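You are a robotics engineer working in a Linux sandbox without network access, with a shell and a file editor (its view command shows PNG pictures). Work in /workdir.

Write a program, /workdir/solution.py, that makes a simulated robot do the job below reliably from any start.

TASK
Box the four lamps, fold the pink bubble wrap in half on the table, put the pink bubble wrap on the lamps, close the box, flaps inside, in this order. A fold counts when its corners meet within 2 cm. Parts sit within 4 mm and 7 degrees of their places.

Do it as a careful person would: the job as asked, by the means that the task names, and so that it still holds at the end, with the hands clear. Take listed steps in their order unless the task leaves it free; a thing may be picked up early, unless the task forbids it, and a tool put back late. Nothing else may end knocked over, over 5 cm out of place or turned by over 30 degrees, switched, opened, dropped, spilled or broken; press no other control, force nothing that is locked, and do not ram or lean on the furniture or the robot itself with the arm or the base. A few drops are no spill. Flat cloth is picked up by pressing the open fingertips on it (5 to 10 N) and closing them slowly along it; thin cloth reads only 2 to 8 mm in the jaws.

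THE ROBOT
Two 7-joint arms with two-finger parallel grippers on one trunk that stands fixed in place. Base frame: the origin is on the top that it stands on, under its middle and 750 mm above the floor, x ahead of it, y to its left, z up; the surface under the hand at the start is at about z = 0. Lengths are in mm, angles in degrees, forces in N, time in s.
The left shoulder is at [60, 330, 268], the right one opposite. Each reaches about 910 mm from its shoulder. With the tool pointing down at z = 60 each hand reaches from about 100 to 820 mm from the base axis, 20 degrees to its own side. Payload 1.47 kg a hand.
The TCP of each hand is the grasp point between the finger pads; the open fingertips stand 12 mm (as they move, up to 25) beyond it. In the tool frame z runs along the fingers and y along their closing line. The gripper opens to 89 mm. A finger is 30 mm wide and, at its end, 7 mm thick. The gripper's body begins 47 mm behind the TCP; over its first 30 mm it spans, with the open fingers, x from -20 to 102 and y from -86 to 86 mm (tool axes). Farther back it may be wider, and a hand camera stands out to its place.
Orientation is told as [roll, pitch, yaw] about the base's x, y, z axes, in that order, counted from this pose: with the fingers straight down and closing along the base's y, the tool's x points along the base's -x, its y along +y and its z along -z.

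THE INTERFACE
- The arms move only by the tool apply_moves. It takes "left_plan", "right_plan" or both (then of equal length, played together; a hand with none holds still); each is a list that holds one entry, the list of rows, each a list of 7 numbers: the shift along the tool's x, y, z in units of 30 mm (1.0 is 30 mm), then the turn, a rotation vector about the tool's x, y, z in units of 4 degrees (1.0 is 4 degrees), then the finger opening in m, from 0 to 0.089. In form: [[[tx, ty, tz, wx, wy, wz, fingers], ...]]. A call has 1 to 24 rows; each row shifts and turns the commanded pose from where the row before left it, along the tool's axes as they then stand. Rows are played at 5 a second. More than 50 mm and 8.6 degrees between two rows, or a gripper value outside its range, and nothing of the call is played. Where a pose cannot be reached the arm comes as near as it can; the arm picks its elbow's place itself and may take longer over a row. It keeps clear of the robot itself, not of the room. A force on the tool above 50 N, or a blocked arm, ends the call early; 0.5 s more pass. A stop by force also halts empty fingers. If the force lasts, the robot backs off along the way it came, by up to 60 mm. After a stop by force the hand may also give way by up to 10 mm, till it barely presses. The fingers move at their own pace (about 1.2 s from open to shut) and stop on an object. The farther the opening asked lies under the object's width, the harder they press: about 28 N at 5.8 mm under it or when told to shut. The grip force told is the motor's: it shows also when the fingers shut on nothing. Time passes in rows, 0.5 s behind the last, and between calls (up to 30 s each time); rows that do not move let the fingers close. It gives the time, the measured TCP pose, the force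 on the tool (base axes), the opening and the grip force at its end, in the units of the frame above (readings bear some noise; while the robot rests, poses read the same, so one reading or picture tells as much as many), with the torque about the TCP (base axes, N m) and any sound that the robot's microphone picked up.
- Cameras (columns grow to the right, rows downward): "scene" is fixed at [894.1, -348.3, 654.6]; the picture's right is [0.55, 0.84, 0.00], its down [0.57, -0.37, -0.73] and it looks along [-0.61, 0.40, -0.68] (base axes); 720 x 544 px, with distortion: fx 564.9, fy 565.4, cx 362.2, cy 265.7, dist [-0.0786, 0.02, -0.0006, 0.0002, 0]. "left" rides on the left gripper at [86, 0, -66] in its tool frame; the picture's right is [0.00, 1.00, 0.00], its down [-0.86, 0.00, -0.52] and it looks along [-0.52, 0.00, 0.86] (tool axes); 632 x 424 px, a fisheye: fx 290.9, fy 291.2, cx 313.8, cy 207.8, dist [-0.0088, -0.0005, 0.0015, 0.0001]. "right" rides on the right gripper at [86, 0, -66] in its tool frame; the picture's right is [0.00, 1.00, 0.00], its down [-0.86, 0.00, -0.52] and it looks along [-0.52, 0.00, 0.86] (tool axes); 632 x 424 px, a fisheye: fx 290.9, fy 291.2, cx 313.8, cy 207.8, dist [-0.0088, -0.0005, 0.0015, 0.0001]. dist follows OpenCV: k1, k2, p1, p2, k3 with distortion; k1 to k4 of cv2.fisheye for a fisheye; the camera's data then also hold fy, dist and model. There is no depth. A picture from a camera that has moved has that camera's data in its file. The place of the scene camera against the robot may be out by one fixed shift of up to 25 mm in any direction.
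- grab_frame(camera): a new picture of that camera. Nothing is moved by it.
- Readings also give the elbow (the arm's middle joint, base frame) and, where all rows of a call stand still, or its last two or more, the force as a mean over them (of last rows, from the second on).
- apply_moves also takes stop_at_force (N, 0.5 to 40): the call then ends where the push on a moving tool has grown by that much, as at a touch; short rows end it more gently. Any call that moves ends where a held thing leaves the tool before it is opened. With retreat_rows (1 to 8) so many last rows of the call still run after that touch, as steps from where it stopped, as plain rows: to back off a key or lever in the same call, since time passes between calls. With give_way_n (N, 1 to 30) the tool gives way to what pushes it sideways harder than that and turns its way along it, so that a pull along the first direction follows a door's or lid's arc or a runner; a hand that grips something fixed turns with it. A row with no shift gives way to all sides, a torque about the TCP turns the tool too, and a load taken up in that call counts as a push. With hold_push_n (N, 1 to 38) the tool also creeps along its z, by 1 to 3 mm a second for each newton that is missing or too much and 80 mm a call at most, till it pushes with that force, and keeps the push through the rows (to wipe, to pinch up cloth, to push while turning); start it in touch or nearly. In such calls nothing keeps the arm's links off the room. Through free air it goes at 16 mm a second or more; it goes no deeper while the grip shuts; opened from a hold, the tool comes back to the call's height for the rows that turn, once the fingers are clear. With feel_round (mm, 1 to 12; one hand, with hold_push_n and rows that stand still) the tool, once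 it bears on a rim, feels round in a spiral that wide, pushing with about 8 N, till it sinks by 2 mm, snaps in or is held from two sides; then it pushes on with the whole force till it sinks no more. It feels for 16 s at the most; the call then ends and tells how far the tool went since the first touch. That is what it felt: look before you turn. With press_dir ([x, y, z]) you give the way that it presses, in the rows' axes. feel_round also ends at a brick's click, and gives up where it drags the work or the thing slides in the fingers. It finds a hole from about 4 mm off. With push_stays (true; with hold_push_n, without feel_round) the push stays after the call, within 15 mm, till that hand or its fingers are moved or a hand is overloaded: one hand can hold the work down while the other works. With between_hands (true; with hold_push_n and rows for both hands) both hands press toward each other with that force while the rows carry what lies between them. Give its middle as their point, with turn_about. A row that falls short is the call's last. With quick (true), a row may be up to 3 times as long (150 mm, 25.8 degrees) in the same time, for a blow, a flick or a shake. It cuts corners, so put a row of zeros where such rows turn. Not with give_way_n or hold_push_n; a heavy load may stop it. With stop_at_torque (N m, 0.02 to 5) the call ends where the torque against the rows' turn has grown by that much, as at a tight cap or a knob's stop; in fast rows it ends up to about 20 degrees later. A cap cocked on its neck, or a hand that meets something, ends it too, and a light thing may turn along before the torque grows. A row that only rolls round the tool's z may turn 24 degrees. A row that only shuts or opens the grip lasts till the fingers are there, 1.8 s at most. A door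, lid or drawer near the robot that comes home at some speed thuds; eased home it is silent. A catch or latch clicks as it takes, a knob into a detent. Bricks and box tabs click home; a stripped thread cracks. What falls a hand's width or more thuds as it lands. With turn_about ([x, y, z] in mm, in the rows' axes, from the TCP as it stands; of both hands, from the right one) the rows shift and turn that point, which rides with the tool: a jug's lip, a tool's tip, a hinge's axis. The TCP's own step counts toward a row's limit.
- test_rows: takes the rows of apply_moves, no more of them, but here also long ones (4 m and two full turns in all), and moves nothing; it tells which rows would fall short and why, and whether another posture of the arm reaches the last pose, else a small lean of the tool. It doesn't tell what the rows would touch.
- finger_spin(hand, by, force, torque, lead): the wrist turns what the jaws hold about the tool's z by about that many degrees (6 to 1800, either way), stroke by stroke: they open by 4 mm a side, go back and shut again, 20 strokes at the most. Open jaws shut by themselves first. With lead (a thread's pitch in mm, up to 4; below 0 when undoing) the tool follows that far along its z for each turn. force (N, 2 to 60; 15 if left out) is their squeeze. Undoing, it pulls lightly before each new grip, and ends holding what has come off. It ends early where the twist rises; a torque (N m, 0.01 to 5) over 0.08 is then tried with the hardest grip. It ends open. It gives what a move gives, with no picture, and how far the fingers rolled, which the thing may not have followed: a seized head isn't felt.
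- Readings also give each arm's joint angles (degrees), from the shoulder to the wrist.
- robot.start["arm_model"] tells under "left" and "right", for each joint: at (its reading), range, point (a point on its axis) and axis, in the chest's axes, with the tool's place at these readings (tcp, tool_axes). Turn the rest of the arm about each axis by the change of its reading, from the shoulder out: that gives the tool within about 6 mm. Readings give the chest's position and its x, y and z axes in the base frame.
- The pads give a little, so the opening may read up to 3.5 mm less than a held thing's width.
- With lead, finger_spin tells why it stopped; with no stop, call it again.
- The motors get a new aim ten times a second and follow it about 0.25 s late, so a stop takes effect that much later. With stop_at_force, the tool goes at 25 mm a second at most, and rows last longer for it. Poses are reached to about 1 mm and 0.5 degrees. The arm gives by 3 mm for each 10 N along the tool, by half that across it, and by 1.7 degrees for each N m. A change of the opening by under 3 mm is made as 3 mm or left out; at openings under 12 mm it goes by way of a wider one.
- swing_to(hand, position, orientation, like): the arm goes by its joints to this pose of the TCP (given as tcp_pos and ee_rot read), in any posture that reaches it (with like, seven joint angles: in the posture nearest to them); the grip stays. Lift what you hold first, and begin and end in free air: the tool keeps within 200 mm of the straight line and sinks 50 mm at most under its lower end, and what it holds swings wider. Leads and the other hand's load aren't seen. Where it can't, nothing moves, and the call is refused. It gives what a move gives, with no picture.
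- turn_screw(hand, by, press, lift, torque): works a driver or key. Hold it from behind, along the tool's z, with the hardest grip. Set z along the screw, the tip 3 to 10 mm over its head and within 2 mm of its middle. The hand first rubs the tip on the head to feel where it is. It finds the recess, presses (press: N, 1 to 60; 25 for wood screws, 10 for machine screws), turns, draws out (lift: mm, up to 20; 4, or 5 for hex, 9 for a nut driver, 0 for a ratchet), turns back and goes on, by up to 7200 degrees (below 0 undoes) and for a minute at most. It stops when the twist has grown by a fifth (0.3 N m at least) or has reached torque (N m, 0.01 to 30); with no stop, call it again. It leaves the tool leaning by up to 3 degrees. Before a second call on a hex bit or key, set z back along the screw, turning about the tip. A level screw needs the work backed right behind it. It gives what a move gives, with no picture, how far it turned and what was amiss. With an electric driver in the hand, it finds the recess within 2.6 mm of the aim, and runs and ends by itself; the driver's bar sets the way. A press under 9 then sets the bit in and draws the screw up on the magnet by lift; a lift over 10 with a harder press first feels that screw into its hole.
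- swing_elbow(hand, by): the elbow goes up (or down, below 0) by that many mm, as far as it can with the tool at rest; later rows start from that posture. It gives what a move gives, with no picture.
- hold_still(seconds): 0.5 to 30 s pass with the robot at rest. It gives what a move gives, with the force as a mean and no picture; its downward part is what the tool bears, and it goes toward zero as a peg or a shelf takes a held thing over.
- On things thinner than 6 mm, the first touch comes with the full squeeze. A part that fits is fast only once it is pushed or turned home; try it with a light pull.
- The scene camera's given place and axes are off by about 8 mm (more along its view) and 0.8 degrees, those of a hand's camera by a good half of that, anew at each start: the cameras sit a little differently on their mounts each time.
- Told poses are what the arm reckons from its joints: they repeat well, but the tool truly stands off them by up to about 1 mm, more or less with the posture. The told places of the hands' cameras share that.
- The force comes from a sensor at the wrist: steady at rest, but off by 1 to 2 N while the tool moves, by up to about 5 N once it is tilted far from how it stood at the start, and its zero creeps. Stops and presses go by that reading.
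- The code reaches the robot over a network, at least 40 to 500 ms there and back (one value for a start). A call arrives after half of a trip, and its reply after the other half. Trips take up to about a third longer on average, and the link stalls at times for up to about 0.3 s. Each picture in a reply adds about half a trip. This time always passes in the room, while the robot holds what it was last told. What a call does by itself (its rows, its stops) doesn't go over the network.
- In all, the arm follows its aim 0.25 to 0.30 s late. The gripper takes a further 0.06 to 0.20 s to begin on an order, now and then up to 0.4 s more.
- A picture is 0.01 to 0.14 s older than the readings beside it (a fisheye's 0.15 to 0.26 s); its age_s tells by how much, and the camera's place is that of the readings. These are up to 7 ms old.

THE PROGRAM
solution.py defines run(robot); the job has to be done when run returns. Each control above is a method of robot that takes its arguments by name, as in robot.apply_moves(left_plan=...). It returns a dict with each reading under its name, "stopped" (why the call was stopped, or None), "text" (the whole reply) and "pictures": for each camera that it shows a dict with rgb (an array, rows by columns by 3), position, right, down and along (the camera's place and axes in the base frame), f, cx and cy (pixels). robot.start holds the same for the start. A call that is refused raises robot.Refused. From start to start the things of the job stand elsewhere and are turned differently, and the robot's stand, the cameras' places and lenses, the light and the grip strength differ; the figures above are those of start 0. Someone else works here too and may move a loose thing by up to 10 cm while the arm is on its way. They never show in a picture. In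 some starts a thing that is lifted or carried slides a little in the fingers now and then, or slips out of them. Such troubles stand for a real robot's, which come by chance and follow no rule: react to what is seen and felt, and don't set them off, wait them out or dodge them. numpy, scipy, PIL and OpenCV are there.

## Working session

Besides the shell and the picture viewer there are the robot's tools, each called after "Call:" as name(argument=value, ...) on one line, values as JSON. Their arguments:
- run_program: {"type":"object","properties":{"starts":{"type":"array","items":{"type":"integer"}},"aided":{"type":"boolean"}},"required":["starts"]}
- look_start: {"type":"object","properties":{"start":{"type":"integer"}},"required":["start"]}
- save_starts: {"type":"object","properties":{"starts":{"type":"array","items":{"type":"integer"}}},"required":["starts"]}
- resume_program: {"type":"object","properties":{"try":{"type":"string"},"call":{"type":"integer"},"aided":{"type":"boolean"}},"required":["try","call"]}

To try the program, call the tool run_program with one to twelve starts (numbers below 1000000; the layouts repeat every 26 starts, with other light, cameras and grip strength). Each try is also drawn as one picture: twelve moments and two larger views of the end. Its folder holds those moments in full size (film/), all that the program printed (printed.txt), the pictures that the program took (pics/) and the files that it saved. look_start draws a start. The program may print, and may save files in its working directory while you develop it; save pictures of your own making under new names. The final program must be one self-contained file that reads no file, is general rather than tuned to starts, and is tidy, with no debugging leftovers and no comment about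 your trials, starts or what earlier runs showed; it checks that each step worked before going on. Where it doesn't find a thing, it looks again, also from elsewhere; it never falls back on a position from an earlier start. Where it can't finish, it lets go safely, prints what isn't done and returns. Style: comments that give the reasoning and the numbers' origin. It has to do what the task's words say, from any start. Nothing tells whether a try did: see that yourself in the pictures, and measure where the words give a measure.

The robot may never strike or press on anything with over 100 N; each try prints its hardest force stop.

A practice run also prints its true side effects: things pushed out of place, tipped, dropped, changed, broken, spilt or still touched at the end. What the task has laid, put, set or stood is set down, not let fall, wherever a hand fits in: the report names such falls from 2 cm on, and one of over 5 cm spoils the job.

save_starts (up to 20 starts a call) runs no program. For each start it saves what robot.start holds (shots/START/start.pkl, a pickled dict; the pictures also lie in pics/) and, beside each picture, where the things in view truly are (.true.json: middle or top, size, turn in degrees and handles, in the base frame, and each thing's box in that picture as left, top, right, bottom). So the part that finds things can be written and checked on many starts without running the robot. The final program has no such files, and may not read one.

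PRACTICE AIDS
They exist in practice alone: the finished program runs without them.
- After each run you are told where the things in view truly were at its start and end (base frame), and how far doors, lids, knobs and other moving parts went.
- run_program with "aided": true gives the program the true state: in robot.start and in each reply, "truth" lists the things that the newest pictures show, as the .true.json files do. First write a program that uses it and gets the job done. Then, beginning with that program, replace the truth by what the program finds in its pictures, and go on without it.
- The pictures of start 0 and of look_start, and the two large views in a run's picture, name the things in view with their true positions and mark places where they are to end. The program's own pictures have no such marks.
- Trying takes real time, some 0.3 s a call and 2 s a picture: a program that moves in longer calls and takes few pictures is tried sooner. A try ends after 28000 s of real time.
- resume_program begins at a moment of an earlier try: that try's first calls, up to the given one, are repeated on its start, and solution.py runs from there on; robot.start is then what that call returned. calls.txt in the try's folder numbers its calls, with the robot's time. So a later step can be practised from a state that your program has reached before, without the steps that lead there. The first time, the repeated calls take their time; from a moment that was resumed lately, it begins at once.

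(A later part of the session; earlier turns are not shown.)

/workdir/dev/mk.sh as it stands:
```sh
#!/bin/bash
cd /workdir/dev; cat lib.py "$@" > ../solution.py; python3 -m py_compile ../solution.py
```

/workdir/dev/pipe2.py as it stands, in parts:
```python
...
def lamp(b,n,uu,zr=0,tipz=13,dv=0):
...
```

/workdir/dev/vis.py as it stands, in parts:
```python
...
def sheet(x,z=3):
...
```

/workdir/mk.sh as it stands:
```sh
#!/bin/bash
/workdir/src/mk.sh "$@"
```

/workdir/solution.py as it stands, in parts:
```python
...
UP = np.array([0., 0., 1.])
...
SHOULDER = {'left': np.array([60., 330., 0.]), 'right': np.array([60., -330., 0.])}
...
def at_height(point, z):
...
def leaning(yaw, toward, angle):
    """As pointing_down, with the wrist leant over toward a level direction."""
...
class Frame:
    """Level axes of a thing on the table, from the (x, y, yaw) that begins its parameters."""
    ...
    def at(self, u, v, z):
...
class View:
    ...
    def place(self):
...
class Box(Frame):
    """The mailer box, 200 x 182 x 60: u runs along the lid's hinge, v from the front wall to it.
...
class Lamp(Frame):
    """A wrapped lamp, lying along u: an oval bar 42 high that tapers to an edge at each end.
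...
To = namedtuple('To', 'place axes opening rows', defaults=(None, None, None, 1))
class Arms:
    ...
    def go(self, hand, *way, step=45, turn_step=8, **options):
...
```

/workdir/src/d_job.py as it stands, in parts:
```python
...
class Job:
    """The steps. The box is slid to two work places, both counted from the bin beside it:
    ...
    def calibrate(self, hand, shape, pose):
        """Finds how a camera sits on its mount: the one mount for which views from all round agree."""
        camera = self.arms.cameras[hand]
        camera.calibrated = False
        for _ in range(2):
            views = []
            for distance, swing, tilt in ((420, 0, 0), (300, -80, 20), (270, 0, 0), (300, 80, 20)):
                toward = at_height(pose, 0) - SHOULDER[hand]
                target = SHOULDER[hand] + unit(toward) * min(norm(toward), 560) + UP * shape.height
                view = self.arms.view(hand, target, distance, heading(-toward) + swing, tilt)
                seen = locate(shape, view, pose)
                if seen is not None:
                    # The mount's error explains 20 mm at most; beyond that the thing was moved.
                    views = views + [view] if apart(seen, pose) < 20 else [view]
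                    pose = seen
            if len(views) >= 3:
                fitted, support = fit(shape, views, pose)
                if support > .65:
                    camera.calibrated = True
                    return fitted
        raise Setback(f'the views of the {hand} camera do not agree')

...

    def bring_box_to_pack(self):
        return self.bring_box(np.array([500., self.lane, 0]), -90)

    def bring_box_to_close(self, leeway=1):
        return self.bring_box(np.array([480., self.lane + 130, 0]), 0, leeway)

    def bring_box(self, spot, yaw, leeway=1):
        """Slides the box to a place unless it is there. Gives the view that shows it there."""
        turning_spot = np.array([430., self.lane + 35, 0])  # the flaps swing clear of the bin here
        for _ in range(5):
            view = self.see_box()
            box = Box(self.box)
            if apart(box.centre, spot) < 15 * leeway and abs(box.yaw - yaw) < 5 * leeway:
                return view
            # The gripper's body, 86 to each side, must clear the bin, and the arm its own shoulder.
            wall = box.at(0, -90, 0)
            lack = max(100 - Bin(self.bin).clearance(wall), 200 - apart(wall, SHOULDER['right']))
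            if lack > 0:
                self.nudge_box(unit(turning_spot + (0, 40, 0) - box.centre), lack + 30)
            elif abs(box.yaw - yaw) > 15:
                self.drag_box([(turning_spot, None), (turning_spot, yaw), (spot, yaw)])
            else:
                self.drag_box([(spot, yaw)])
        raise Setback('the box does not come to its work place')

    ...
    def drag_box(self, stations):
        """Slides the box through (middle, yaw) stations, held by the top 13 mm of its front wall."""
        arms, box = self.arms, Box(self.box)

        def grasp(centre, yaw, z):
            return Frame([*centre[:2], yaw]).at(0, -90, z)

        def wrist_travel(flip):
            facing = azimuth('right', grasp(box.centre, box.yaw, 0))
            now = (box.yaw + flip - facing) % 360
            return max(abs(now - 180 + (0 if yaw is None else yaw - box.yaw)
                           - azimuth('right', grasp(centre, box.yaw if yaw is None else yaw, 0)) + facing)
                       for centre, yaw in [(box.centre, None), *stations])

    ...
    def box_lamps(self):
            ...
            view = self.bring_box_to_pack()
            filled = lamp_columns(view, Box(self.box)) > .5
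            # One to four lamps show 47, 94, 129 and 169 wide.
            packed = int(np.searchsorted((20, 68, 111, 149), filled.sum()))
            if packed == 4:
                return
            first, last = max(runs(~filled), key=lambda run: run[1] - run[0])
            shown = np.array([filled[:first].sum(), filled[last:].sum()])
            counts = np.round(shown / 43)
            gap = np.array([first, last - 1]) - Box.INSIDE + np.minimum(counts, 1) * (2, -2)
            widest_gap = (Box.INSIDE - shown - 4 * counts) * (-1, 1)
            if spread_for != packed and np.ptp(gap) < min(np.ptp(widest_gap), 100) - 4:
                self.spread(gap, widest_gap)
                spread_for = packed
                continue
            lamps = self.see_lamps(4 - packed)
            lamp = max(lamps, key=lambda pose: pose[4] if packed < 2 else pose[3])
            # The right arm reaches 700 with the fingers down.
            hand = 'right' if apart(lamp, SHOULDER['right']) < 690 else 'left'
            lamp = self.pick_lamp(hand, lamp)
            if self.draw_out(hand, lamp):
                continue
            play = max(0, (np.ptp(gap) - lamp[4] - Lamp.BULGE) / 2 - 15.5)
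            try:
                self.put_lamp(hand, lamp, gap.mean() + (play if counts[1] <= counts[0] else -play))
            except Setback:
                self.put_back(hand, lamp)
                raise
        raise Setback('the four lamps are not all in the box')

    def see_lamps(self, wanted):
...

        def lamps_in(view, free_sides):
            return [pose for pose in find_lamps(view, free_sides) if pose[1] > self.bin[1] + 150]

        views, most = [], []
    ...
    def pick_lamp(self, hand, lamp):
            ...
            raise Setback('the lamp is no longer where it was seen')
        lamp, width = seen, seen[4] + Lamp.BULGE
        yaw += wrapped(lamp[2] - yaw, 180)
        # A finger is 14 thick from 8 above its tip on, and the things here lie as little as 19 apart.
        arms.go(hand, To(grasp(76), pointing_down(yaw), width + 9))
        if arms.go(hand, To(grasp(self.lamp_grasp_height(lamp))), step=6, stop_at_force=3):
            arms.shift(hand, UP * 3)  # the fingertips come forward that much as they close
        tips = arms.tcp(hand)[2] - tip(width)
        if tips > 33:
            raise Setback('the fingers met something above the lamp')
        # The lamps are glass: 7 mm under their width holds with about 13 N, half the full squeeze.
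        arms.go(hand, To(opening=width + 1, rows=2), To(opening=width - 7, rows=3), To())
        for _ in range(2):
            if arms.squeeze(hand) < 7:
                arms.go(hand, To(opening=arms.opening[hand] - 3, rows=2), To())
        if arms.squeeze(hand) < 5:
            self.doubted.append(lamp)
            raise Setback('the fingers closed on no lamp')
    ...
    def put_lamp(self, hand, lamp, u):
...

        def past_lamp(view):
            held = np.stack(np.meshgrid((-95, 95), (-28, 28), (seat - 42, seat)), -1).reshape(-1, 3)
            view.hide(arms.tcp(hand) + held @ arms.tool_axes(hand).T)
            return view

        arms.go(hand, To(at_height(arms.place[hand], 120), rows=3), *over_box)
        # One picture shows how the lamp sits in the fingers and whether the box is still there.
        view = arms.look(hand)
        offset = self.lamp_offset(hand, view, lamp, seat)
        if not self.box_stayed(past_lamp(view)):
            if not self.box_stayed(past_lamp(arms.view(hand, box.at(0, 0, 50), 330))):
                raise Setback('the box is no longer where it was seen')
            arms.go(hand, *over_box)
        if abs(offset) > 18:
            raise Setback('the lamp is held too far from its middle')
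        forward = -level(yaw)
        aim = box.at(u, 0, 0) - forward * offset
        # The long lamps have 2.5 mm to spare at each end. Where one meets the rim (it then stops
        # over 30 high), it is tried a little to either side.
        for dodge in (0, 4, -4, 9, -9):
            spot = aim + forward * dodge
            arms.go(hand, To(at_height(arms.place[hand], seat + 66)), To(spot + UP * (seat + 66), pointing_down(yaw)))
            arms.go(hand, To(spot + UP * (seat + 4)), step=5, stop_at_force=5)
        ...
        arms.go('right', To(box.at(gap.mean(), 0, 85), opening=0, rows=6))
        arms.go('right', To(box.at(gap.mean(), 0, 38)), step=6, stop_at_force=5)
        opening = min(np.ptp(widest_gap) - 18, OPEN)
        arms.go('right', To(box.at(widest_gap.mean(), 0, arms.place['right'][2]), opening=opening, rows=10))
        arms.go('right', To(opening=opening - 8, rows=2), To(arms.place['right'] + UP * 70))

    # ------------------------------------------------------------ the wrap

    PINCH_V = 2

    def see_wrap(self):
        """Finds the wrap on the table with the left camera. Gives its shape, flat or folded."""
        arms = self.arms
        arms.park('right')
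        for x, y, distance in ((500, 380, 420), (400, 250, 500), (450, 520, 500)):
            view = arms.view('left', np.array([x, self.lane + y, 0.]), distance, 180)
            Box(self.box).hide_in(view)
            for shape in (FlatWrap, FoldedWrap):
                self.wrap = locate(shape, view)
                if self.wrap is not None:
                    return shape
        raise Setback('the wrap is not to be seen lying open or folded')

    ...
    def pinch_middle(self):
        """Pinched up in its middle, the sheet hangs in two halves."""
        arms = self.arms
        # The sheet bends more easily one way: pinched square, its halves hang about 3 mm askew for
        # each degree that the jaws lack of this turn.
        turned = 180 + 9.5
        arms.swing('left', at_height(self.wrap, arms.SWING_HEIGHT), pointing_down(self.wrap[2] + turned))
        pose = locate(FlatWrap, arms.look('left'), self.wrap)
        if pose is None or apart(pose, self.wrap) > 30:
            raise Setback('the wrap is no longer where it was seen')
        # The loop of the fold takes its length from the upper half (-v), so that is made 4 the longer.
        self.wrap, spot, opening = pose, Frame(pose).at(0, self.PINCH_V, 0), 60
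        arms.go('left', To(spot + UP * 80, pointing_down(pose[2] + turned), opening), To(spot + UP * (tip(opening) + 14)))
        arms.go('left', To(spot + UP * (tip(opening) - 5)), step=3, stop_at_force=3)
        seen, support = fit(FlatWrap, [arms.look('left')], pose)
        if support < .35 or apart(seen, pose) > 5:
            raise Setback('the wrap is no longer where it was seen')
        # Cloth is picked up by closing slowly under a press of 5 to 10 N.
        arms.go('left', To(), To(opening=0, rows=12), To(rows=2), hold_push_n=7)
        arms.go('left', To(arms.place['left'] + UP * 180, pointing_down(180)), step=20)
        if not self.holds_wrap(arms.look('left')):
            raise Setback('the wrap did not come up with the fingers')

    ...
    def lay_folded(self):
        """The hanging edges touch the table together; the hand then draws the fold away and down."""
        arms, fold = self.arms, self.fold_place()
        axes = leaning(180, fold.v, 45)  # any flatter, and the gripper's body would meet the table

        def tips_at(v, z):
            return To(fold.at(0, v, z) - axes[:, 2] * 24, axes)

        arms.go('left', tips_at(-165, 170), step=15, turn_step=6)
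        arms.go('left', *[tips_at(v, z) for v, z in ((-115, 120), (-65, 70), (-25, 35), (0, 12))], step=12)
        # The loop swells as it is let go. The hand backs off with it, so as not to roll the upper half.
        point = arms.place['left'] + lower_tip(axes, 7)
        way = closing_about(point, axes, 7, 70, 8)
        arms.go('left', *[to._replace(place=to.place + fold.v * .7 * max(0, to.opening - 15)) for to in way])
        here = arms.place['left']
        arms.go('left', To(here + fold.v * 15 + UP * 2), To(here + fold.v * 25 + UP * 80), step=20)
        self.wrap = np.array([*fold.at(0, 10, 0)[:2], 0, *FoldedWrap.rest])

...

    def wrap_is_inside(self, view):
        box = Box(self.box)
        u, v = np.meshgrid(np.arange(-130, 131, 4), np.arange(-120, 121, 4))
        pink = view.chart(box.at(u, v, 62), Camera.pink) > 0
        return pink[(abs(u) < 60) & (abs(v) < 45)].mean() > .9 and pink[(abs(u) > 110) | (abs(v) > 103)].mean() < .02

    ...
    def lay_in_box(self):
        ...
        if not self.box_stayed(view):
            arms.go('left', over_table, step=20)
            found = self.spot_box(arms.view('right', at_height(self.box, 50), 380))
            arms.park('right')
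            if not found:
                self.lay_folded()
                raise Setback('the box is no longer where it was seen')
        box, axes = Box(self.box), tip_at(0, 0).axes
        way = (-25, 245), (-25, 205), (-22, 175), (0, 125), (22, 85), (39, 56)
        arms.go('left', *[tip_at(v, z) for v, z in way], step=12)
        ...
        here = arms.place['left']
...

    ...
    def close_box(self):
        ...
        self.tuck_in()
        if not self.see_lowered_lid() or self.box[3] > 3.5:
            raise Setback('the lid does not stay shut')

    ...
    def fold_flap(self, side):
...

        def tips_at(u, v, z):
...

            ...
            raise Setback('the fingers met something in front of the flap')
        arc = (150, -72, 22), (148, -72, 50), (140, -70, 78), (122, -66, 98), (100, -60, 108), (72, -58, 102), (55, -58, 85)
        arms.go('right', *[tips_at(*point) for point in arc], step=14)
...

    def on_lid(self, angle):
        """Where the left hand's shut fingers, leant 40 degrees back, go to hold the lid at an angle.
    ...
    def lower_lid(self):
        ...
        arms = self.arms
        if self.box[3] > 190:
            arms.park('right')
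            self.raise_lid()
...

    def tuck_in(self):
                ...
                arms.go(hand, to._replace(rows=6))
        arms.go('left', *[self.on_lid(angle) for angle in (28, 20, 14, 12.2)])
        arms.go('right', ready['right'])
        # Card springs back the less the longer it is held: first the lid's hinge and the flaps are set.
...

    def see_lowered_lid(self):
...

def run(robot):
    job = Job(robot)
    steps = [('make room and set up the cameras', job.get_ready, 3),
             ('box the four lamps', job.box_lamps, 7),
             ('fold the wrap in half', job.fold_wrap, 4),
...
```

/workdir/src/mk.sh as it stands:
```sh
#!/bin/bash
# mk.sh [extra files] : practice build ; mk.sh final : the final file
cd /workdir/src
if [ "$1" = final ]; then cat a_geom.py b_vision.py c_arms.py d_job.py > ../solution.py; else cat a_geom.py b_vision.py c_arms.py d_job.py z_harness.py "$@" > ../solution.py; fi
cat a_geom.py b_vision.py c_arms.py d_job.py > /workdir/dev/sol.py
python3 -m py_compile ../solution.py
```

```bash
cd /workdir; dev/pairs.sh 073; python3 dev/tab.py 073; for f in runs/073*/notes.txt; do grep -q push_edge $f && { echo $f; grep -E "^ +(see_fold|push_edge_back)" $f | cut -c1-120 | head -3; }; done
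```

```text
start1162 2.0 (-22,-17)(-12,-7) | (-12,-7)(-11,-3) | (-14,-2)(-16,-10)(-9,+1) | (-4,+12) | dx -2 (-12,+10) G 13 c (4,0) table 15 setbacks 0
start1163 2.0 (-12,-19)(-2,-5) | (+3,+3)(-10,-6) | (-19,+0)(-18,-8)(-9,+3) | (-8,+10) | dx +0 (-14,+8) G 15 c (2,-2) table 14 setbacks 0
start1164 5.0 (-12,-10)(-12,-10) | (-5,-2)(-14,-12) | (-18,-12)(-16,-11)(-16,-8) | (-13,-2) | dx -0 (-18,-5) G 18 c (4,-3) table 10 setbacks 0
start1165 5.0 (-18,-16)(-10,-9) | (-10,-9)(-11,-4) | (-15,-4)(-16,-12)(-7,+0) | (-3,+9) | dx -4 (-8,+8) G 12 c (3,0) table 16 setbacks 0
start1166 2.0 (-11,-20)(-6,-10) | (+2,+1)(-9,-7) | (-12,-8)(-9,-2)(-7,+0) | (-6,+6) | dx -2 (-9,+3) G 9 c (3,-7) table 15 setbacks 0
start1167 2.0 (-7,-9)(+2,+4) | (+5,+7)(-6,-2) | (-10,+0)(-10,-2)(+3,+11) | (+7,+13) | dx -8 (+0,+11) G 16 c (-4,-3) table 14 setbacks 0
start1168 2.0 (-20,-14)(-12,-7) | (-12,-7)(-10,-2) | (-14,-1)(-19,-12)(-10,+0) | (-5,+11) | dx +0 (-12,+8) G 13 c (3,4) table 16 setbacks 0
start1169 5.0 (-10,-24)(+0,-8) | (+1,-5)(-7,-8) | (-14,-2)(-11,-8)(-8,-3) | (-7,+3) | dx -4 (-12,+0) G 14 c (2,-1) table 20 setbacks 0
start1170 5.0 (-15,-19)(-12,-15) | (-12,-15)(-18,-18) | (-22,-13)(-20,-12)(-20,-10) | (-20,-4) | dx -1 (-21,-6) G 23 c (4,-5) table 22 setbacks 0
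start1171 5.0 (-2,-10)(-2,-9) | (-2,-9)(-13,-17) | (-19,-17)(-13,-11)(-10,-5) | (-11,-1) | dx -4 (-15,-5) G 16 c (6,-4) table 23 setbacks 0
start1172 5.0 (-14,-5)(-8,+2) | (-8,+2)(-14,-2) | (-16,+0)(-19,-8)(-10,+0) | (-6,+12) | dx +0 (-9,+9) G 11 c (-2,0) table 9 setbacks 0
start1173 2.0 (-19,-12)(-9,-2) | (+0,+10)(-10,+2) | (-13,+5)(-17,+1)(-14,+8) | (-8,+12) | dx +1 (-12,+12) G 13 c (3,-3) table 12 setbacks 0
073_start1162   | lo -118 -122 up -130 -129 dx  -9 top 46 seen apex   7 end -130 yaw  0.8 w 176
073_start1163   | lo -115 -125 up -111 -121 dx -13 top 45 seen apex  16 end -116 yaw -2.8 w 181
073_start1164   | lo -119 -127 up -131 -137 dx  -8 top 43 seen apex   5 end -134 yaw -0.9 w 175 | lo -118 -126 up -124 -129 dx  -7 top 42 seen apex   7 end -127 yaw -0.6 w 174
073_start1165   | lo -116 -125 up -127 -135 dx -12 top 46 seen apex   5 end -133 yaw -1.6 w 178
073_start1166   | lo -114 -124 up -110 -121 dx -14 top 45 seen apex  15 end -116 yaw -2.7 w 181
073_start1167   | lo -121 -125 up -115 -117 dx -11 top 44 seen apex  13 end -122 yaw  0.1 w 179
073_start1168   | lo -118 -124 up -131 -132 dx  -9 top 46 seen apex   6 end -132 yaw  0.2 w 176
073_start1169   | lo -121 -119 up -119 -125 dx -19 top 44 seen apex  13 end -123 yaw -1.5 w 184
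073_start1170   | lo -125 -105 up -140 -123 dx -13 top 42 seen apex   7 end -130 yaw  6.8 w 180
073_start1171   | lo -116 -129 up -117 -137 dx -21 top 42 seen apex   8 end -129 yaw -5.8 w 175
073_start1172   | lo -108 -134 up -116 -131 dx  -4 top 44 seen apex  10 end -126 yaw -5.3 w 174
073_start1173   | lo -121 -123 up -121 -112 dx  -3 top 44 seen apex  10 end -122 yaw -0.7 w 175
runs/073_start1164/notes.txt
  see_fold 205-209 t308 [534.3 424.9  -0.9 175.  139.1] w70.1 wrap top43 dx-8 dy-11 rot+2 gaps 15 13
  push_edge_back 209-215 t320  wrap top42 dx-6 dy-4 rot+3 gaps 10 9 boxerr [-0.1 -1.   0.2] le180 li184 ri152 tu68
  see_fold 215-219 t324 [533.9 427.1  -0.6 174.4 134.5] w88.3 wrap top42 dx-6 dy-4 rot+3 gaps 10 9
```

```bash
cd /workdir; cp src/d_job.py dev/d_job_073.py; python3 - <<'P'
s=open('src/d_job.py').read()
def rep(old,new):
    global s
    assert s.count(old)==1,(s.count(old),old)
    s=s.replace(old,new)
rep("""    PINCH_V = 2

""","")
rep("Frame(pose).at(0, self.PINCH_V, 0), 60","Frame(pose).at(0, 2, 0), 60")
rep("""        for _ in range(2):
            views = []
""","""        for _ in range(2):
            views = []
            # Two distances tell the mount's shift along the view, the two sides tell the rest.
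""")
rep("""                toward = at_height(pose, 0) - SHOULDER[hand]
""","""                toward = at_height(pose, 0) - SHOULDER[hand]  # beyond 560 the side views are out of reach
""")
rep('''    def bring_box_to_pack(self):
        return''','''    def bring_box_to_pack(self):
        """At x = 500 the box leaves the lamps free, which lie nearer, and both arms reach into it."""
        return''')
rep('''    def bring_box_to_close(self, leeway=1):
        return''','''    def bring_box_to_close(self, leeway=1):
        """130 farther from the bin, the right hand has room to lean in front of the box."""
        return''')
rep('''        """Slides the box through (middle, yaw) stations, held by the top 13 mm of its front wall."""
''','''        """Slides the box through (middle, yaw) stations, held by the top 13 mm of its front wall.

        If the box has been moved meanwhile or the fingers land on it, nothing is done: the caller looks again.
        """
''')
rep("""        def wrist_travel(flip):
""","""        def wrist_travel(flip):
            \"\"\"How far the last joint gets from its middle, with the hand this way round.\"\"\"
""")
rep("""            counts = np.round(shown / 43)
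""","""            counts = np.round(shown / 43)  # on either side of the gap; each shows 4 narrower than it packs
""")
rep("""            play = max(0, (np.ptp(gap) - lamp[4] - Lamp.BULGE) / 2 - 15.5)
""","""            # The lamp goes to the gap's emptier side, as far as its finger allows.
            play = max(0, (np.ptp(gap) - lamp[4] - Lamp.BULGE) / 2 - 15.5)
""")
rep("""        def lamps_in(view, free_sides):
            return""","""        def lamps_in(view, free_sides):
            \"\"\"The bin (130 to its rim) holds things that are no part of the job.\"\"\"
            return""")
rep("""        if tips > 33:
            raise""","""        if tips > 33:  # the top quarter of a lamp gives no hold
            raise""")
rep("""        def past_lamp(view):
""","""        def past_lamp(view):
            \"\"\"The view without what the held lamp (170 x 48 at most, and a margin) may cover.\"\"\"
""")
rep("""        if abs(offset) > 18:
""","""        if abs(offset) > 18:  # held farther out, it tips in the fingers
""")
rep("""        for x, y, distance in ((500, 380, 420), (400, 250, 500), (450, 520, 500)):
""","""        # The sheet lies on the box's other side from the bin; the later views are wider and to either side.
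        for x, y, distance in ((500, 380, 420), (400, 250, 500), (450, 520, 500)):
""")
rep("""        arms.go('left', tips_at(-165, 170), step=15, turn_step=6)
""","""        # Half the sheet is 155 long: on this line its edges land 121 short of the fold and are not dragged.
        arms.go('left', tips_at(-165, 170), step=15, turn_step=6)
""")
rep('''    def wrap_is_inside(self, view):
''','''    def wrap_is_inside(self, view):
        """Pink all over the box's middle, and none beyond its walls (100 and 91, and 10 for the loop's height)."""
''')
rep("""        here = arms.place['left']
        arms.go('left', *[To(here + sheet.v * v + UP * z)""","""        # Lifted toward its free edges, the sheet peels off the table instead of sliding.
        here = arms.place['left']
        arms.go('left', *[To(here + sheet.v * v + UP * z)""")
rep("""        way = (-25, 245), (-25, 205)""","""        # The halves hang about 125 below the fingers and 50 before them; the lamps' tops are at 45.
        way = (-25, 245), (-25, 205)""")
rep("""        if not self.see_lowered_lid() or self.box[3] > 3.5:
""","""        # The tuck holds a shut lid at 1 degree; with the tuck outside or on the rim it stands at 9 or more.
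        if not self.see_lowered_lid() or self.box[3] > 3.5:
""")
rep("""        arc = (150, -72, 22)""","""        # The flap is 76 long and hinged at u = 100, z = 58; the tips stay about 50 from the hinge.
        arc = (150, -72, 22)""")
rep("""        box = Box(self.box)
        axes = leaning(box.yaw + 90, box.v, 40)
        outward""","""        box = Box(self.box)
        axes = leaning(box.yaw + 90, box.v, 40)  # a finger's edges are 15 from its middle, the card is 3 thick
        outward""")
rep("""        if self.box[3] > 190:
""","""        if self.box[3] > 190:  # its end is then under 30 high, too low for the fingers to get under
""")
rep("""        arms.go('left', *[self.on_lid(angle) for angle in (28, 20, 14, 12.2)])
""","""        # At 12.2 degrees the tuck's end just clears the front wall.
        arms.go('left', *[self.on_lid(angle) for angle in (28, 20, 14, 12.2)])
""")
rep("""def run(robot):
    job = Job(robot)
""","""def run(robot):
    job = Job(robot)
    # Each step with the number of attempts it is given; the lamps' step handles four things.
""")
open('src/d_job.py','w').write(s)
P
./mk.sh final; awk 'length>125' solution.py | wc -l; python3 -m pyflakes solution.py 2>/dev/null; wc solution.py; grep -n "Bin\b" solution.py | head; python3 - <<'P'
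import ast,re
src=open('/workdir/solution.py').read(); t=ast.parse(src)
for n in ast.walk(t):
    if isinstance(n,(ast.FunctionDef,ast.ClassDef)) and len(re.findall(r'\b%s\b'%n.name,src))<2: print('unused',n.name)
P
```

```text
3
 1515  9684 75544 solution.py
381:class Bin(Frame):
805:                self.bin = locate(Bin, view)
813:        out = Bin(self.bin).v * np.sign(Bin(self.bin).v[1])
889:            lack = max(100 - Bin(self.bin).clearance(wall), 200 - apart(wall, SHOULDER['right']))
```

View /workdir/runs/073_start1168/film.png

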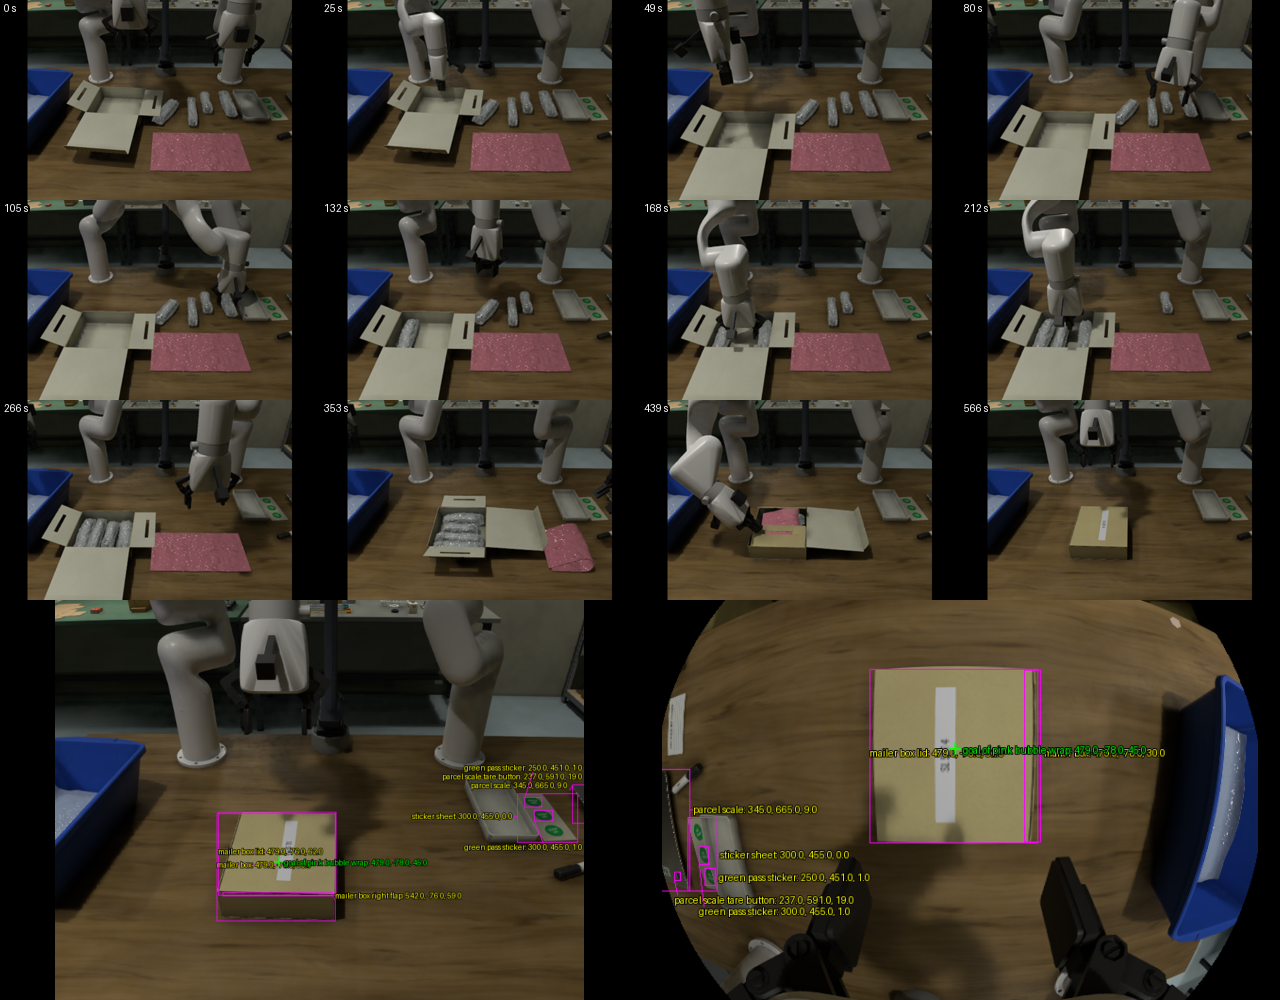

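```bash
cd /workdir; cat mk.sh; wc -l src/*.py solution.py; sed -n 1,420p solution.py
```

```text
#!/bin/bash
/workdir/src/mk.sh "$@"
   117 src/a_geom.py
   453 src/b_vision.py
   180 src/c_arms.py
   765 src/d_job.py
    33 src/r_state.py
    22 src/res.py
    92 src/z_harness.py
  1515 solution.py
  3177 total
"""Pack four wrapped lamps and a folded sheet of bubble wrap into a mailer box, and close it.

Everything is found with the two hand cameras: a coarse search by colour on a flat chart of the
table, then a fit of the thing's known outline to the edges in the picture. Every step begins
with a look and ends with a check, so a step that went wrong can simply be begun again.
Lengths are in mm, angles in degrees, forces in N.
"""
from collections import namedtuple

import cv2
import numpy as np
from scipy.optimize import least_squares
from scipy.spatial.transform import Rotation

UP = np.array([0., 0., 1.])
FINGERS_DOWN = np.diag([-1., 1., -1.])  # the tool's axes at roll = pitch = yaw = 0
SHOULDER = {'left': np.array([60., 330., 0.]), 'right': np.array([60., -330., 0.])}
OTHER = {'left': 'right', 'right': 'left'}
CAMERA_IN_TOOL = np.array([86., 0., -66.])
OPEN = 89


class Setback(Exception):
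    """A step did not work out."""


# ---------------------------------------------------------------- geometry

def sind(angle):
    return np.sin(np.radians(angle))


def cosd(angle):
    return np.cos(np.radians(angle))


def norm(vector):
    return float(np.linalg.norm(vector))


def unit(vector):
    return np.asarray(vector, float) / norm(vector)


def level(angle):
    """The level unit vector with this heading."""
    return np.array([cosd(angle), sind(angle), 0.])


def heading(vector):
    return float(np.degrees(np.arctan2(vector[1], vector[0])))


def wrapped(angle, period=360):
    return (angle + period / 2) % period - period / 2


def at_height(point, z):
    return np.array([point[0], point[1], z], float)


def apart(a, b):
    """Distance along the table."""
    return norm(np.subtract(a[:2], b[:2]))


def turn(axis, angle):
    return Rotation.from_rotvec(unit(axis) * np.radians(angle)).as_matrix()


def pointing_down(yaw):
    """Fingers down; the camera is then on the side opposite to the heading `yaw`."""
    return turn(UP, yaw) @ FINGERS_DOWN


def leaning(yaw, toward, angle):
    """As pointing_down, with the wrist leant over toward a level direction."""
    return turn(np.cross(UP, toward), angle) @ pointing_down(yaw)


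def yaw_and_lean(axes):
    """Undoes leaning(): the yaw, and the lean as a rotation vector."""
    axis = np.cross(-UP, axes[:, 2])
    lean = axis / max(norm(axis), 1e-9) * np.arctan2(norm(axis), -axes[2, 2])
    return heading(-Rotation.from_rotvec(-lean).apply(axes[:, 0])), lean


def azimuth(hand, point, axes=FINGERS_DOWN):
    """Heading from the shoulder to the wrist, which the arm model puts 247 mm behind the TCP."""
    return heading(point - axes[:, 2] * 247 - SHOULDER[hand])


def easy_yaw(hand, point, yaw):
    """Of two opposite yaws the one with the camera outward, which keeps the last joint in mid range."""
    return yaw if abs(wrapped(yaw - azimuth(hand, point))) >= 90 else yaw + 180


def tip(opening):
    """How far the fingertips stand beyond the TCP: on their 55 mm links, 12 open and 25 shut."""
    return np.sqrt(55 ** 2 - (opening / 2 - 8.9) ** 2) - 30


class Frame:
    """Level axes of a thing on the table, from the (x, y, yaw) that begins its parameters."""

    def __init__(self, pose):
        self.centre, self.yaw = at_height(pose, 0), pose[2]
        self.u, self.v = level(self.yaw), level(self.yaw + 90)

    def at(self, u, v, z):
        u, v, z = (np.asarray(k, float)[..., None] for k in (u, v, z))
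        return self.centre + u * self.u + v * self.v + z * UP

    def local(self, point):
        return (point - self.centre) @ self.u, (point - self.centre) @ self.v


# ---------------------------------------------------------------- pictures

def chroma(rgb):
    """(log red/green, log blue/green): shade leaves it alone and a colour cast only shifts it."""
    logs = np.log(np.maximum(rgb, 0) + 2.)
    return np.stack([logs[..., 0] - logs[..., 1], logs[..., 2] - logs[..., 1]], -1)


def nearness(tint, wanted, radius):
    return np.clip(1.5 - np.linalg.norm(tint - wanted, axis=-1) / radius, 0, 1)


class Camera:
    """What is learnt about a hand camera in this run: its colour cast and how it sits on its mount.

    The colours are chromas measured in hand-camera pictures, counted from the table's wood or
    from the box's pale inside. Each colour test gives 0 (no) to 1 (yes).
    """
    PALE_FROM_WOOD = np.array([-.21, .355])
    BLUER = np.array([-.3, 1])  # the way from the card's colour to the film's

    def __init__(self):
        self.mount = np.zeros(6)  # shift (mm) and turn (degrees) from the told place, in its own axes
        self.calibrated = False
        self.wood = np.array([.2, -.47])
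        self.pale = self.wood + self.PALE_FROM_WOOD

    def balance(self, view):
        """Takes the commonest woody colour in a wide view of the table for the wood."""
        tints = chroma(cv2.blur(view.rgb, (5, 5)))[20:250:3, 120:510:3].reshape(-1, 2)
        for radius in (.25, .15, .1, .1):
            near = tints[np.linalg.norm(tints - self.wood, axis=1) < radius]
            if len(near):
                self.wood = np.median(near, 0)
        self.pale = self.wood + self.PALE_FROM_WOOD

    def table(self, rgb):
        return nearness(chroma(rgb), self.wood, .22)

    def pink(self, rgb):
        return nearness(chroma(rgb) - self.wood, (.28, .56), .25)

    def blue(self, rgb):
        """The bin's rim. The added grey mutes its shaded outer wall, which is blue only in patches."""
        return np.clip(((chroma(rgb + 12) - self.wood) @ (-1, 1) - 1) / .3, 0, 1)

    def card(self, rgb):
        return nearness(chroma(rgb), self.pale, .17)

    def outer_card(self, rgb):
        return nearness(chroma(rgb) - self.wood, (-.15, .08), .1)

    def film(self, rgb):
        """The lamps' clear wrapping, as against the wood."""
        return nearness(chroma(rgb) - self.wood, (-.235, .46), .2)

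    def film_in_box(self, rgb):
        """The same as against the card, than which it is only 0.11 bluer."""
        tint = chroma(rgb) - self.pale
        bluer = tint @ self.BLUER / .11
        return np.clip(2 * bluer - .5, 0, 1) * (bluer < 2.5) * (np.abs(tint[..., 0] + .03) < .14)


class View:
    """One picture of a hand camera, with the pose of the hand that took it."""

    def __init__(self, camera, picture, tcp, axes, opening):
        self.camera, self.picture = camera, picture
        self.rgb = picture['rgb'].astype(np.float32)
        self.smooth = cv2.GaussianBlur(self.rgb, (0, 0), 1.)
        self.told_place = np.array(picture['position'], float)
        self.told_axes = Rotation.from_matrix(np.column_stack([picture[k] for k in ('right', 'down', 'along')]))
        # What can be used: the lens's circle (60 degrees round its axis), less the gripper.
        self.free = np.zeros(self.rgb.shape[:2], np.uint8)
        cv2.circle(self.free, (int(picture['cx']), int(picture['cy'])), int(1.04 * picture['f']), 1, -1)
        self.free[:2] = self.free[-50:] = 0
        gap, end = opening / 2, tip(opening)
        blade = [(gap - 2, end + 1), (gap + 11, end + 1), (gap + 19, end - 30), (gap - 2, end - 45)]
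        links = [(gap + 3, end - 30), (gap + 26, end - 30), (95, -47), (gap + 3, -50)]
        for side in (-1, 1):
            for part in (blade, links):
                self.hide(tcp + np.array([(x, side * y, z) for x in (-16, 16) for y, z in part]) @ axes.T)

    @property
    def place(self):
        return self.told_place + self.told_axes.apply(self.camera.mount[:3])

    def project(self, points):
        """Pixels of points in the base frame, by OpenCV's fisheye model."""
        axes = (self.told_axes * Rotation.from_rotvec(np.radians(self.camera.mount[3:]))).as_matrix()
        x, y, z = np.moveaxis((points - self.place) @ axes, -1, 0)
        radius = np.hypot(x, y) + 1e-9
        angle = np.arctan2(radius, z)
        lens = self.picture
        scale = angle * np.polyval([*lens['dist'][::-1], 1], np.minimum(angle, 1.5) ** 2) / radius
        return np.stack([lens['cx'] + lens['f'] * scale * x, lens['cy'] + lens['fy'] * scale * y], -1)

    def hide(self, corners):
        """Leaves out what lies behind a convex body."""
        cv2.fillConvexPoly(self.free, cv2.convexHull(self.project(corners).astype(np.int32)), 0)

    def hide_colour(self, colour):
        self.free[cv2.dilate(colour(self.camera, self.smooth), np.ones((5, 5))) > .5] = 0

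    @staticmethod
    def sample(image, pixels):
        """The image at any array of pixels; cv2.remap wants them as a picture of limited size."""
        flat = pixels.reshape(-1, 2).astype(np.float32)
        rows = np.pad(flat, ((0, -len(flat) % 1024), (0, 0))).reshape(-1, 1024, 2)
        values = cv2.remap(image, rows, None, cv2.INTER_LINEAR).reshape(-1, *image.shape[2:])
        return values[:len(flat)].reshape(*pixels.shape[:-1], *image.shape[2:])

    def chart(self, points, colour):
        """For each point +1 if it shows in this colour, -1 if in another, 0 if it is hidden."""
        pixels = self.project(points)
        score = colour(self.camera, self.sample(self.smooth, pixels))
        return ((2 * score - 1) * (self.sample(self.free, pixels) > 0)).astype(np.float32)

    def share(self, points, colour):
        """Which part of the points that can be seen shows in this colour."""
        chart = self.chart(points, colour)
        return (chart > 0).sum() / max(1, (chart != 0).sum())

    def edges(self, outline, colour, reach):
        """Looks across an outline, up to `reach` pixels either way, for where the colour ends."""
        points, along, outward = outline
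        pixels = self.project(points)
        tangent = self.project(points + along) - pixels
        tangent /= np.linalg.norm(tangent, axis=1, keepdims=True) + 1e-9
        normal = tangent[:, ::-1] * (-1, 1)
        normal *= np.sign(((self.project(points + outward) - pixels) * normal).sum(1, keepdims=True))
        steps = np.arange(-reach - 4, reach + 4.1, .5)
        lines = pixels[:, None] + normal[:, None] * steps[None, :, None]
        profile = np.mean([self.sample(self.rgb, lines + tangent[:, None] * k) for k in (-1.5, -.5, .5, 1.5)], 0)
        free = self.sample(self.free, lines) > 0
        # The best step in the colour's score, over 3.5 pixels on either side, the nearer the better.
        sums = np.pad(np.cumsum(colour(self.camera, profile), 1), ((0, 0), (1, 0)))
        i, row = np.arange(8, len(steps) - 8), np.arange(len(points))
        drop = (sums[:, i - 1] - sums[:, i - 8] - sums[:, i + 9] + sums[:, i + 2]) / 7
        drop *= free[:, i - 8] & free[:, i] & free[:, i + 8]
        best = np.argmax(drop - .2 * np.abs(steps[i]) / reach, 1)
        found, index = drop[row, best] > .45, i[best]
        # The score is not linear in the pixel values, so the edge itself is put where the raw
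        # colours are mixed half and half.
        for _ in range(2):
            index = np.clip(index, 8, len(steps) - 9)
            window = profile[row[:, None], index[:, None] + np.arange(-8, 9)]
            inner, outer = window[:, :4].mean(1, keepdims=True), window[:, -4:].mean(1, keepdims=True)
            mix = ((window[:, 4:13] - outer) * (inner - outer)).sum(2) / (((inner - outer) ** 2).sum(2) + 1)
            offset = steps[index] + (np.clip(mix, -.2, 1.2).sum(1) - 4.5) / 2
            index = np.round((offset - steps[0]) * 2).astype(int)
        visible = free[:, len(steps) // 2 - 8] & free[:, len(steps) // 2 + 8]
        return Edges(found, visible, pixels + normal * offset[:, None], normal)


Edges = namedtuple('Edges', 'found visible pixels normal')


# ---------------------------------------------------------------- shapes
# A shape has parameters that begin with (x, y, yaw), with `spread`, how far each may stray from
# a guess; an outline for the fine fit; and a template, at one height, for the coarse search.
# The sizes were measured by fitting these outlines to calibrated pictures.

def trace(*lines):
    """Points, directions and outward directions along lines given as (from, to, outward, count)."""
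    points, along, outward = [], [], []
    for start, end, out, count in lines:
        points.append(start + (end - start) * ((np.arange(count) + .5) / count)[:, None])
        along += [unit(end - start)] * count
        outward += [out] * count
    return np.vstack(points), np.array(along), np.array(outward)


def rectangle(u, v, half_u, half_v, rim):
    """Template: +1 inside, -1 in a rim round it."""
    return 2. * ((abs(u) < half_u) & (abs(v) < half_v)) - ((abs(u) < half_u + rim) & (abs(v) < half_v + rim))


class Box(Frame):
    """The mailer box, 200 x 182 x 60: u runs along the lid's hinge, v from the front wall to it.

    Parameters: x, y, yaw and the angles of the lid, the -u flap and the +u flap (0 is shut).
    """
    colour, height, period, span = Camera.card, 60, 360, 320
    rest, spread, slack = (182, 180, 152), (20, 20, 5, 4, 4, 4), 1.5
    INSIDE = 98  # from the middle to the inner face of a side wall

    def on_lid(self, angle, u, r):
        """The point r from the hinge; the tuck's crease is at r = 176."""
        return self.at(u, 91 - r * cosd(angle), 62 + r * sind(angle))

    def on_flap(self, side, angle, v, r):
        return self.at(side * (100 - r * cosd(angle)), v, 58 + r * sind(angle))

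    def hide_in(self, view):
        """Takes the open box out of a view: a lamp's film can hardly be told from its pale card."""
        view.hide(self.at(*np.meshgrid((-103, 103), (-94, 94), (0, 62))).reshape(-1, 3))
        view.hide(self.at(*np.meshgrid((-103, 103), (91, 280), (52, 85))).reshape(-1, 3))
        for side, reach, z in ((-1, 179, 58), (1, 170, 95)):
            view.hide(np.array([self.at(side * u, v, h) for u, h in ((100, 58), (reach, z)) for v in (-85, 90)]))

    def covers(self, point, margin):
        return bool(self.footprint(*self.local(point), margin))

    @staticmethod
    def footprint(u, v, margin):
        body_and_lid = (abs(u) < 100 + margin) & (v > -91 - margin) & (v < 275 + margin)
        return body_and_lid | (u > -176 - margin) & (u < 167 + margin) & (abs(v - 3) < 85 + margin)

    @classmethod
    def template(cls, u, v):
        """The inside counts for nothing, since it may be filled."""
        return 2. * cls.footprint(u, v, 0) - cls.footprint(u, v, 25) - ((abs(u) < 95) & (abs(v) < 86))

    def lid_sides(self, angle):
        return [(self.on_lid(angle, side * 99.7, 8), self.on_lid(angle, side * 99.7, 170), side * self.u, 16)
                for side in (-1, 1)]

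    @classmethod
    def outline(cls, pose, eye):
        box = cls(pose)
        lines = [(box.at(-95, -91, 60), box.at(95, -91, 60), -box.v, 20), *box.lid_sides(pose[3])]
        for side, angle in ((-1, pose[4]), (1, pose[5])):
            # A flap's ends, its free edge and the sides of its slot.
            for v0, r0, v1, r1, out, count in (
                    (-82, 8, -82, 72, -box.v, 10), (87.2, 12, 87.2, 72, box.v, 10),
                    (-77, 76, 82, 76, side * box.u, 16),
                    (-35, 42.8, 42, 42.8, side * box.u, 8), (-35, 53.9, 42, 53.9, -side * box.u, 8)):
                lines.append((box.on_flap(side, angle, v0, r0), box.on_flap(side, angle, v1, r1), out, count))
        return trace(*lines)


class OpenLid(Box):
    """The box at its closing place, known by its lid alone, so that the flaps may stand anyhow."""
    period, spread = 60, (20, 20, 5, 15, 4, 4)

    @staticmethod
    def template(u, v):
        return rectangle(u, v - 185, 100, 94, 25) * (v > 91)

    @classmethod
    def outline(cls, pose, eye):
        """The lid's sides and the end of the tuck, which is 30 long and stands at 68 degrees to the lid."""
        box, bend = cls(pose), pose[3] - 68
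        end = box.on_lid(pose[3], 0, 176) + 30 * (UP * sind(bend) - box.v * cosd(bend))
        return trace((end - box.u * 75, end + box.u * 75, box.v, 20), *box.lid_sides(pose[3]))


class LoweredLid(OpenLid):
    """The same with the lid shut or ajar, known by its outer face. Perspective tells its angle."""
    colour, rest = Camera.outer_card, (8, 0, 0)

    @staticmethod
    def template(u, v):
        return rectangle(u, v, 100, 90, 25)

    @classmethod
    def outline(cls, pose, eye):
        box = cls(pose)
        ends = [(box.on_lid(pose[3], -90, r), box.on_lid(pose[3], 90, r), side * box.v, 16) for r, side in ((0, 1), (178, -1))]
        return trace(*ends, *box.lid_sides(pose[3]))


class Bin(Frame):
    """The blue bin's rim: 395 along u, 261 along v, 128 high."""
    colour, height, period, span = Camera.blue, 128, 180, 260
    rest, spread, slack = (), (20, 20, 5), 3

    def clearance(self, point):
        """How far a point on the box's side of the bin is from the rim."""
        return abs(self.local(point)[1]) - 130

    @staticmethod
    def template(u, v):
        return rectangle(u, v, 197, 130, 25) - ((abs(u) < 170) & (abs(v) < 105))

    @classmethod
    def outline(cls, pose, eye):
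        rim = cls(pose)
        return trace(*[(rim.at(-150, s * 130.5, 128), rim.at(150, s * 130.5, 128), s * rim.v, 16) for s in (-1, 1)],
                     *[(rim.at(s * 197.5, -85, 128), rim.at(s * 197.5, 85, 128), s * rim.u, 16) for s in (-1, 1)])


class FlatWrap(Frame):
    """The pink sheet lying open: 165 along u, 310 along v."""
    colour, height, period, span = Camera.pink, 3, 180, 200
    rest, spread, slack = (), (30, 30, 10), 1.5

    @staticmethod
    def template(u, v):
        return rectangle(u, v, 82, 155, 20)

    @classmethod
    def outline(cls, pose, eye):
        sheet = cls(pose)
        return trace(*[(sheet.at(s * 82.3, -148, 3), sheet.at(s * 82.3, 148, 3), s * sheet.u, 30) for s in (-1, 1)],
                     *[(sheet.at(-76, s * 154.8, 3), sheet.at(76, s * 154.8, 3), s * sheet.v, 18) for s in (-1, 1)])


class FoldedWrap(Frame):
    """The sheet folded in half: the free edges lie at -v, and at +v the fold stands as a 45 mm loop.

    Parameters: the middle of the fold, the yaw, the width near the free edges and the length.
```

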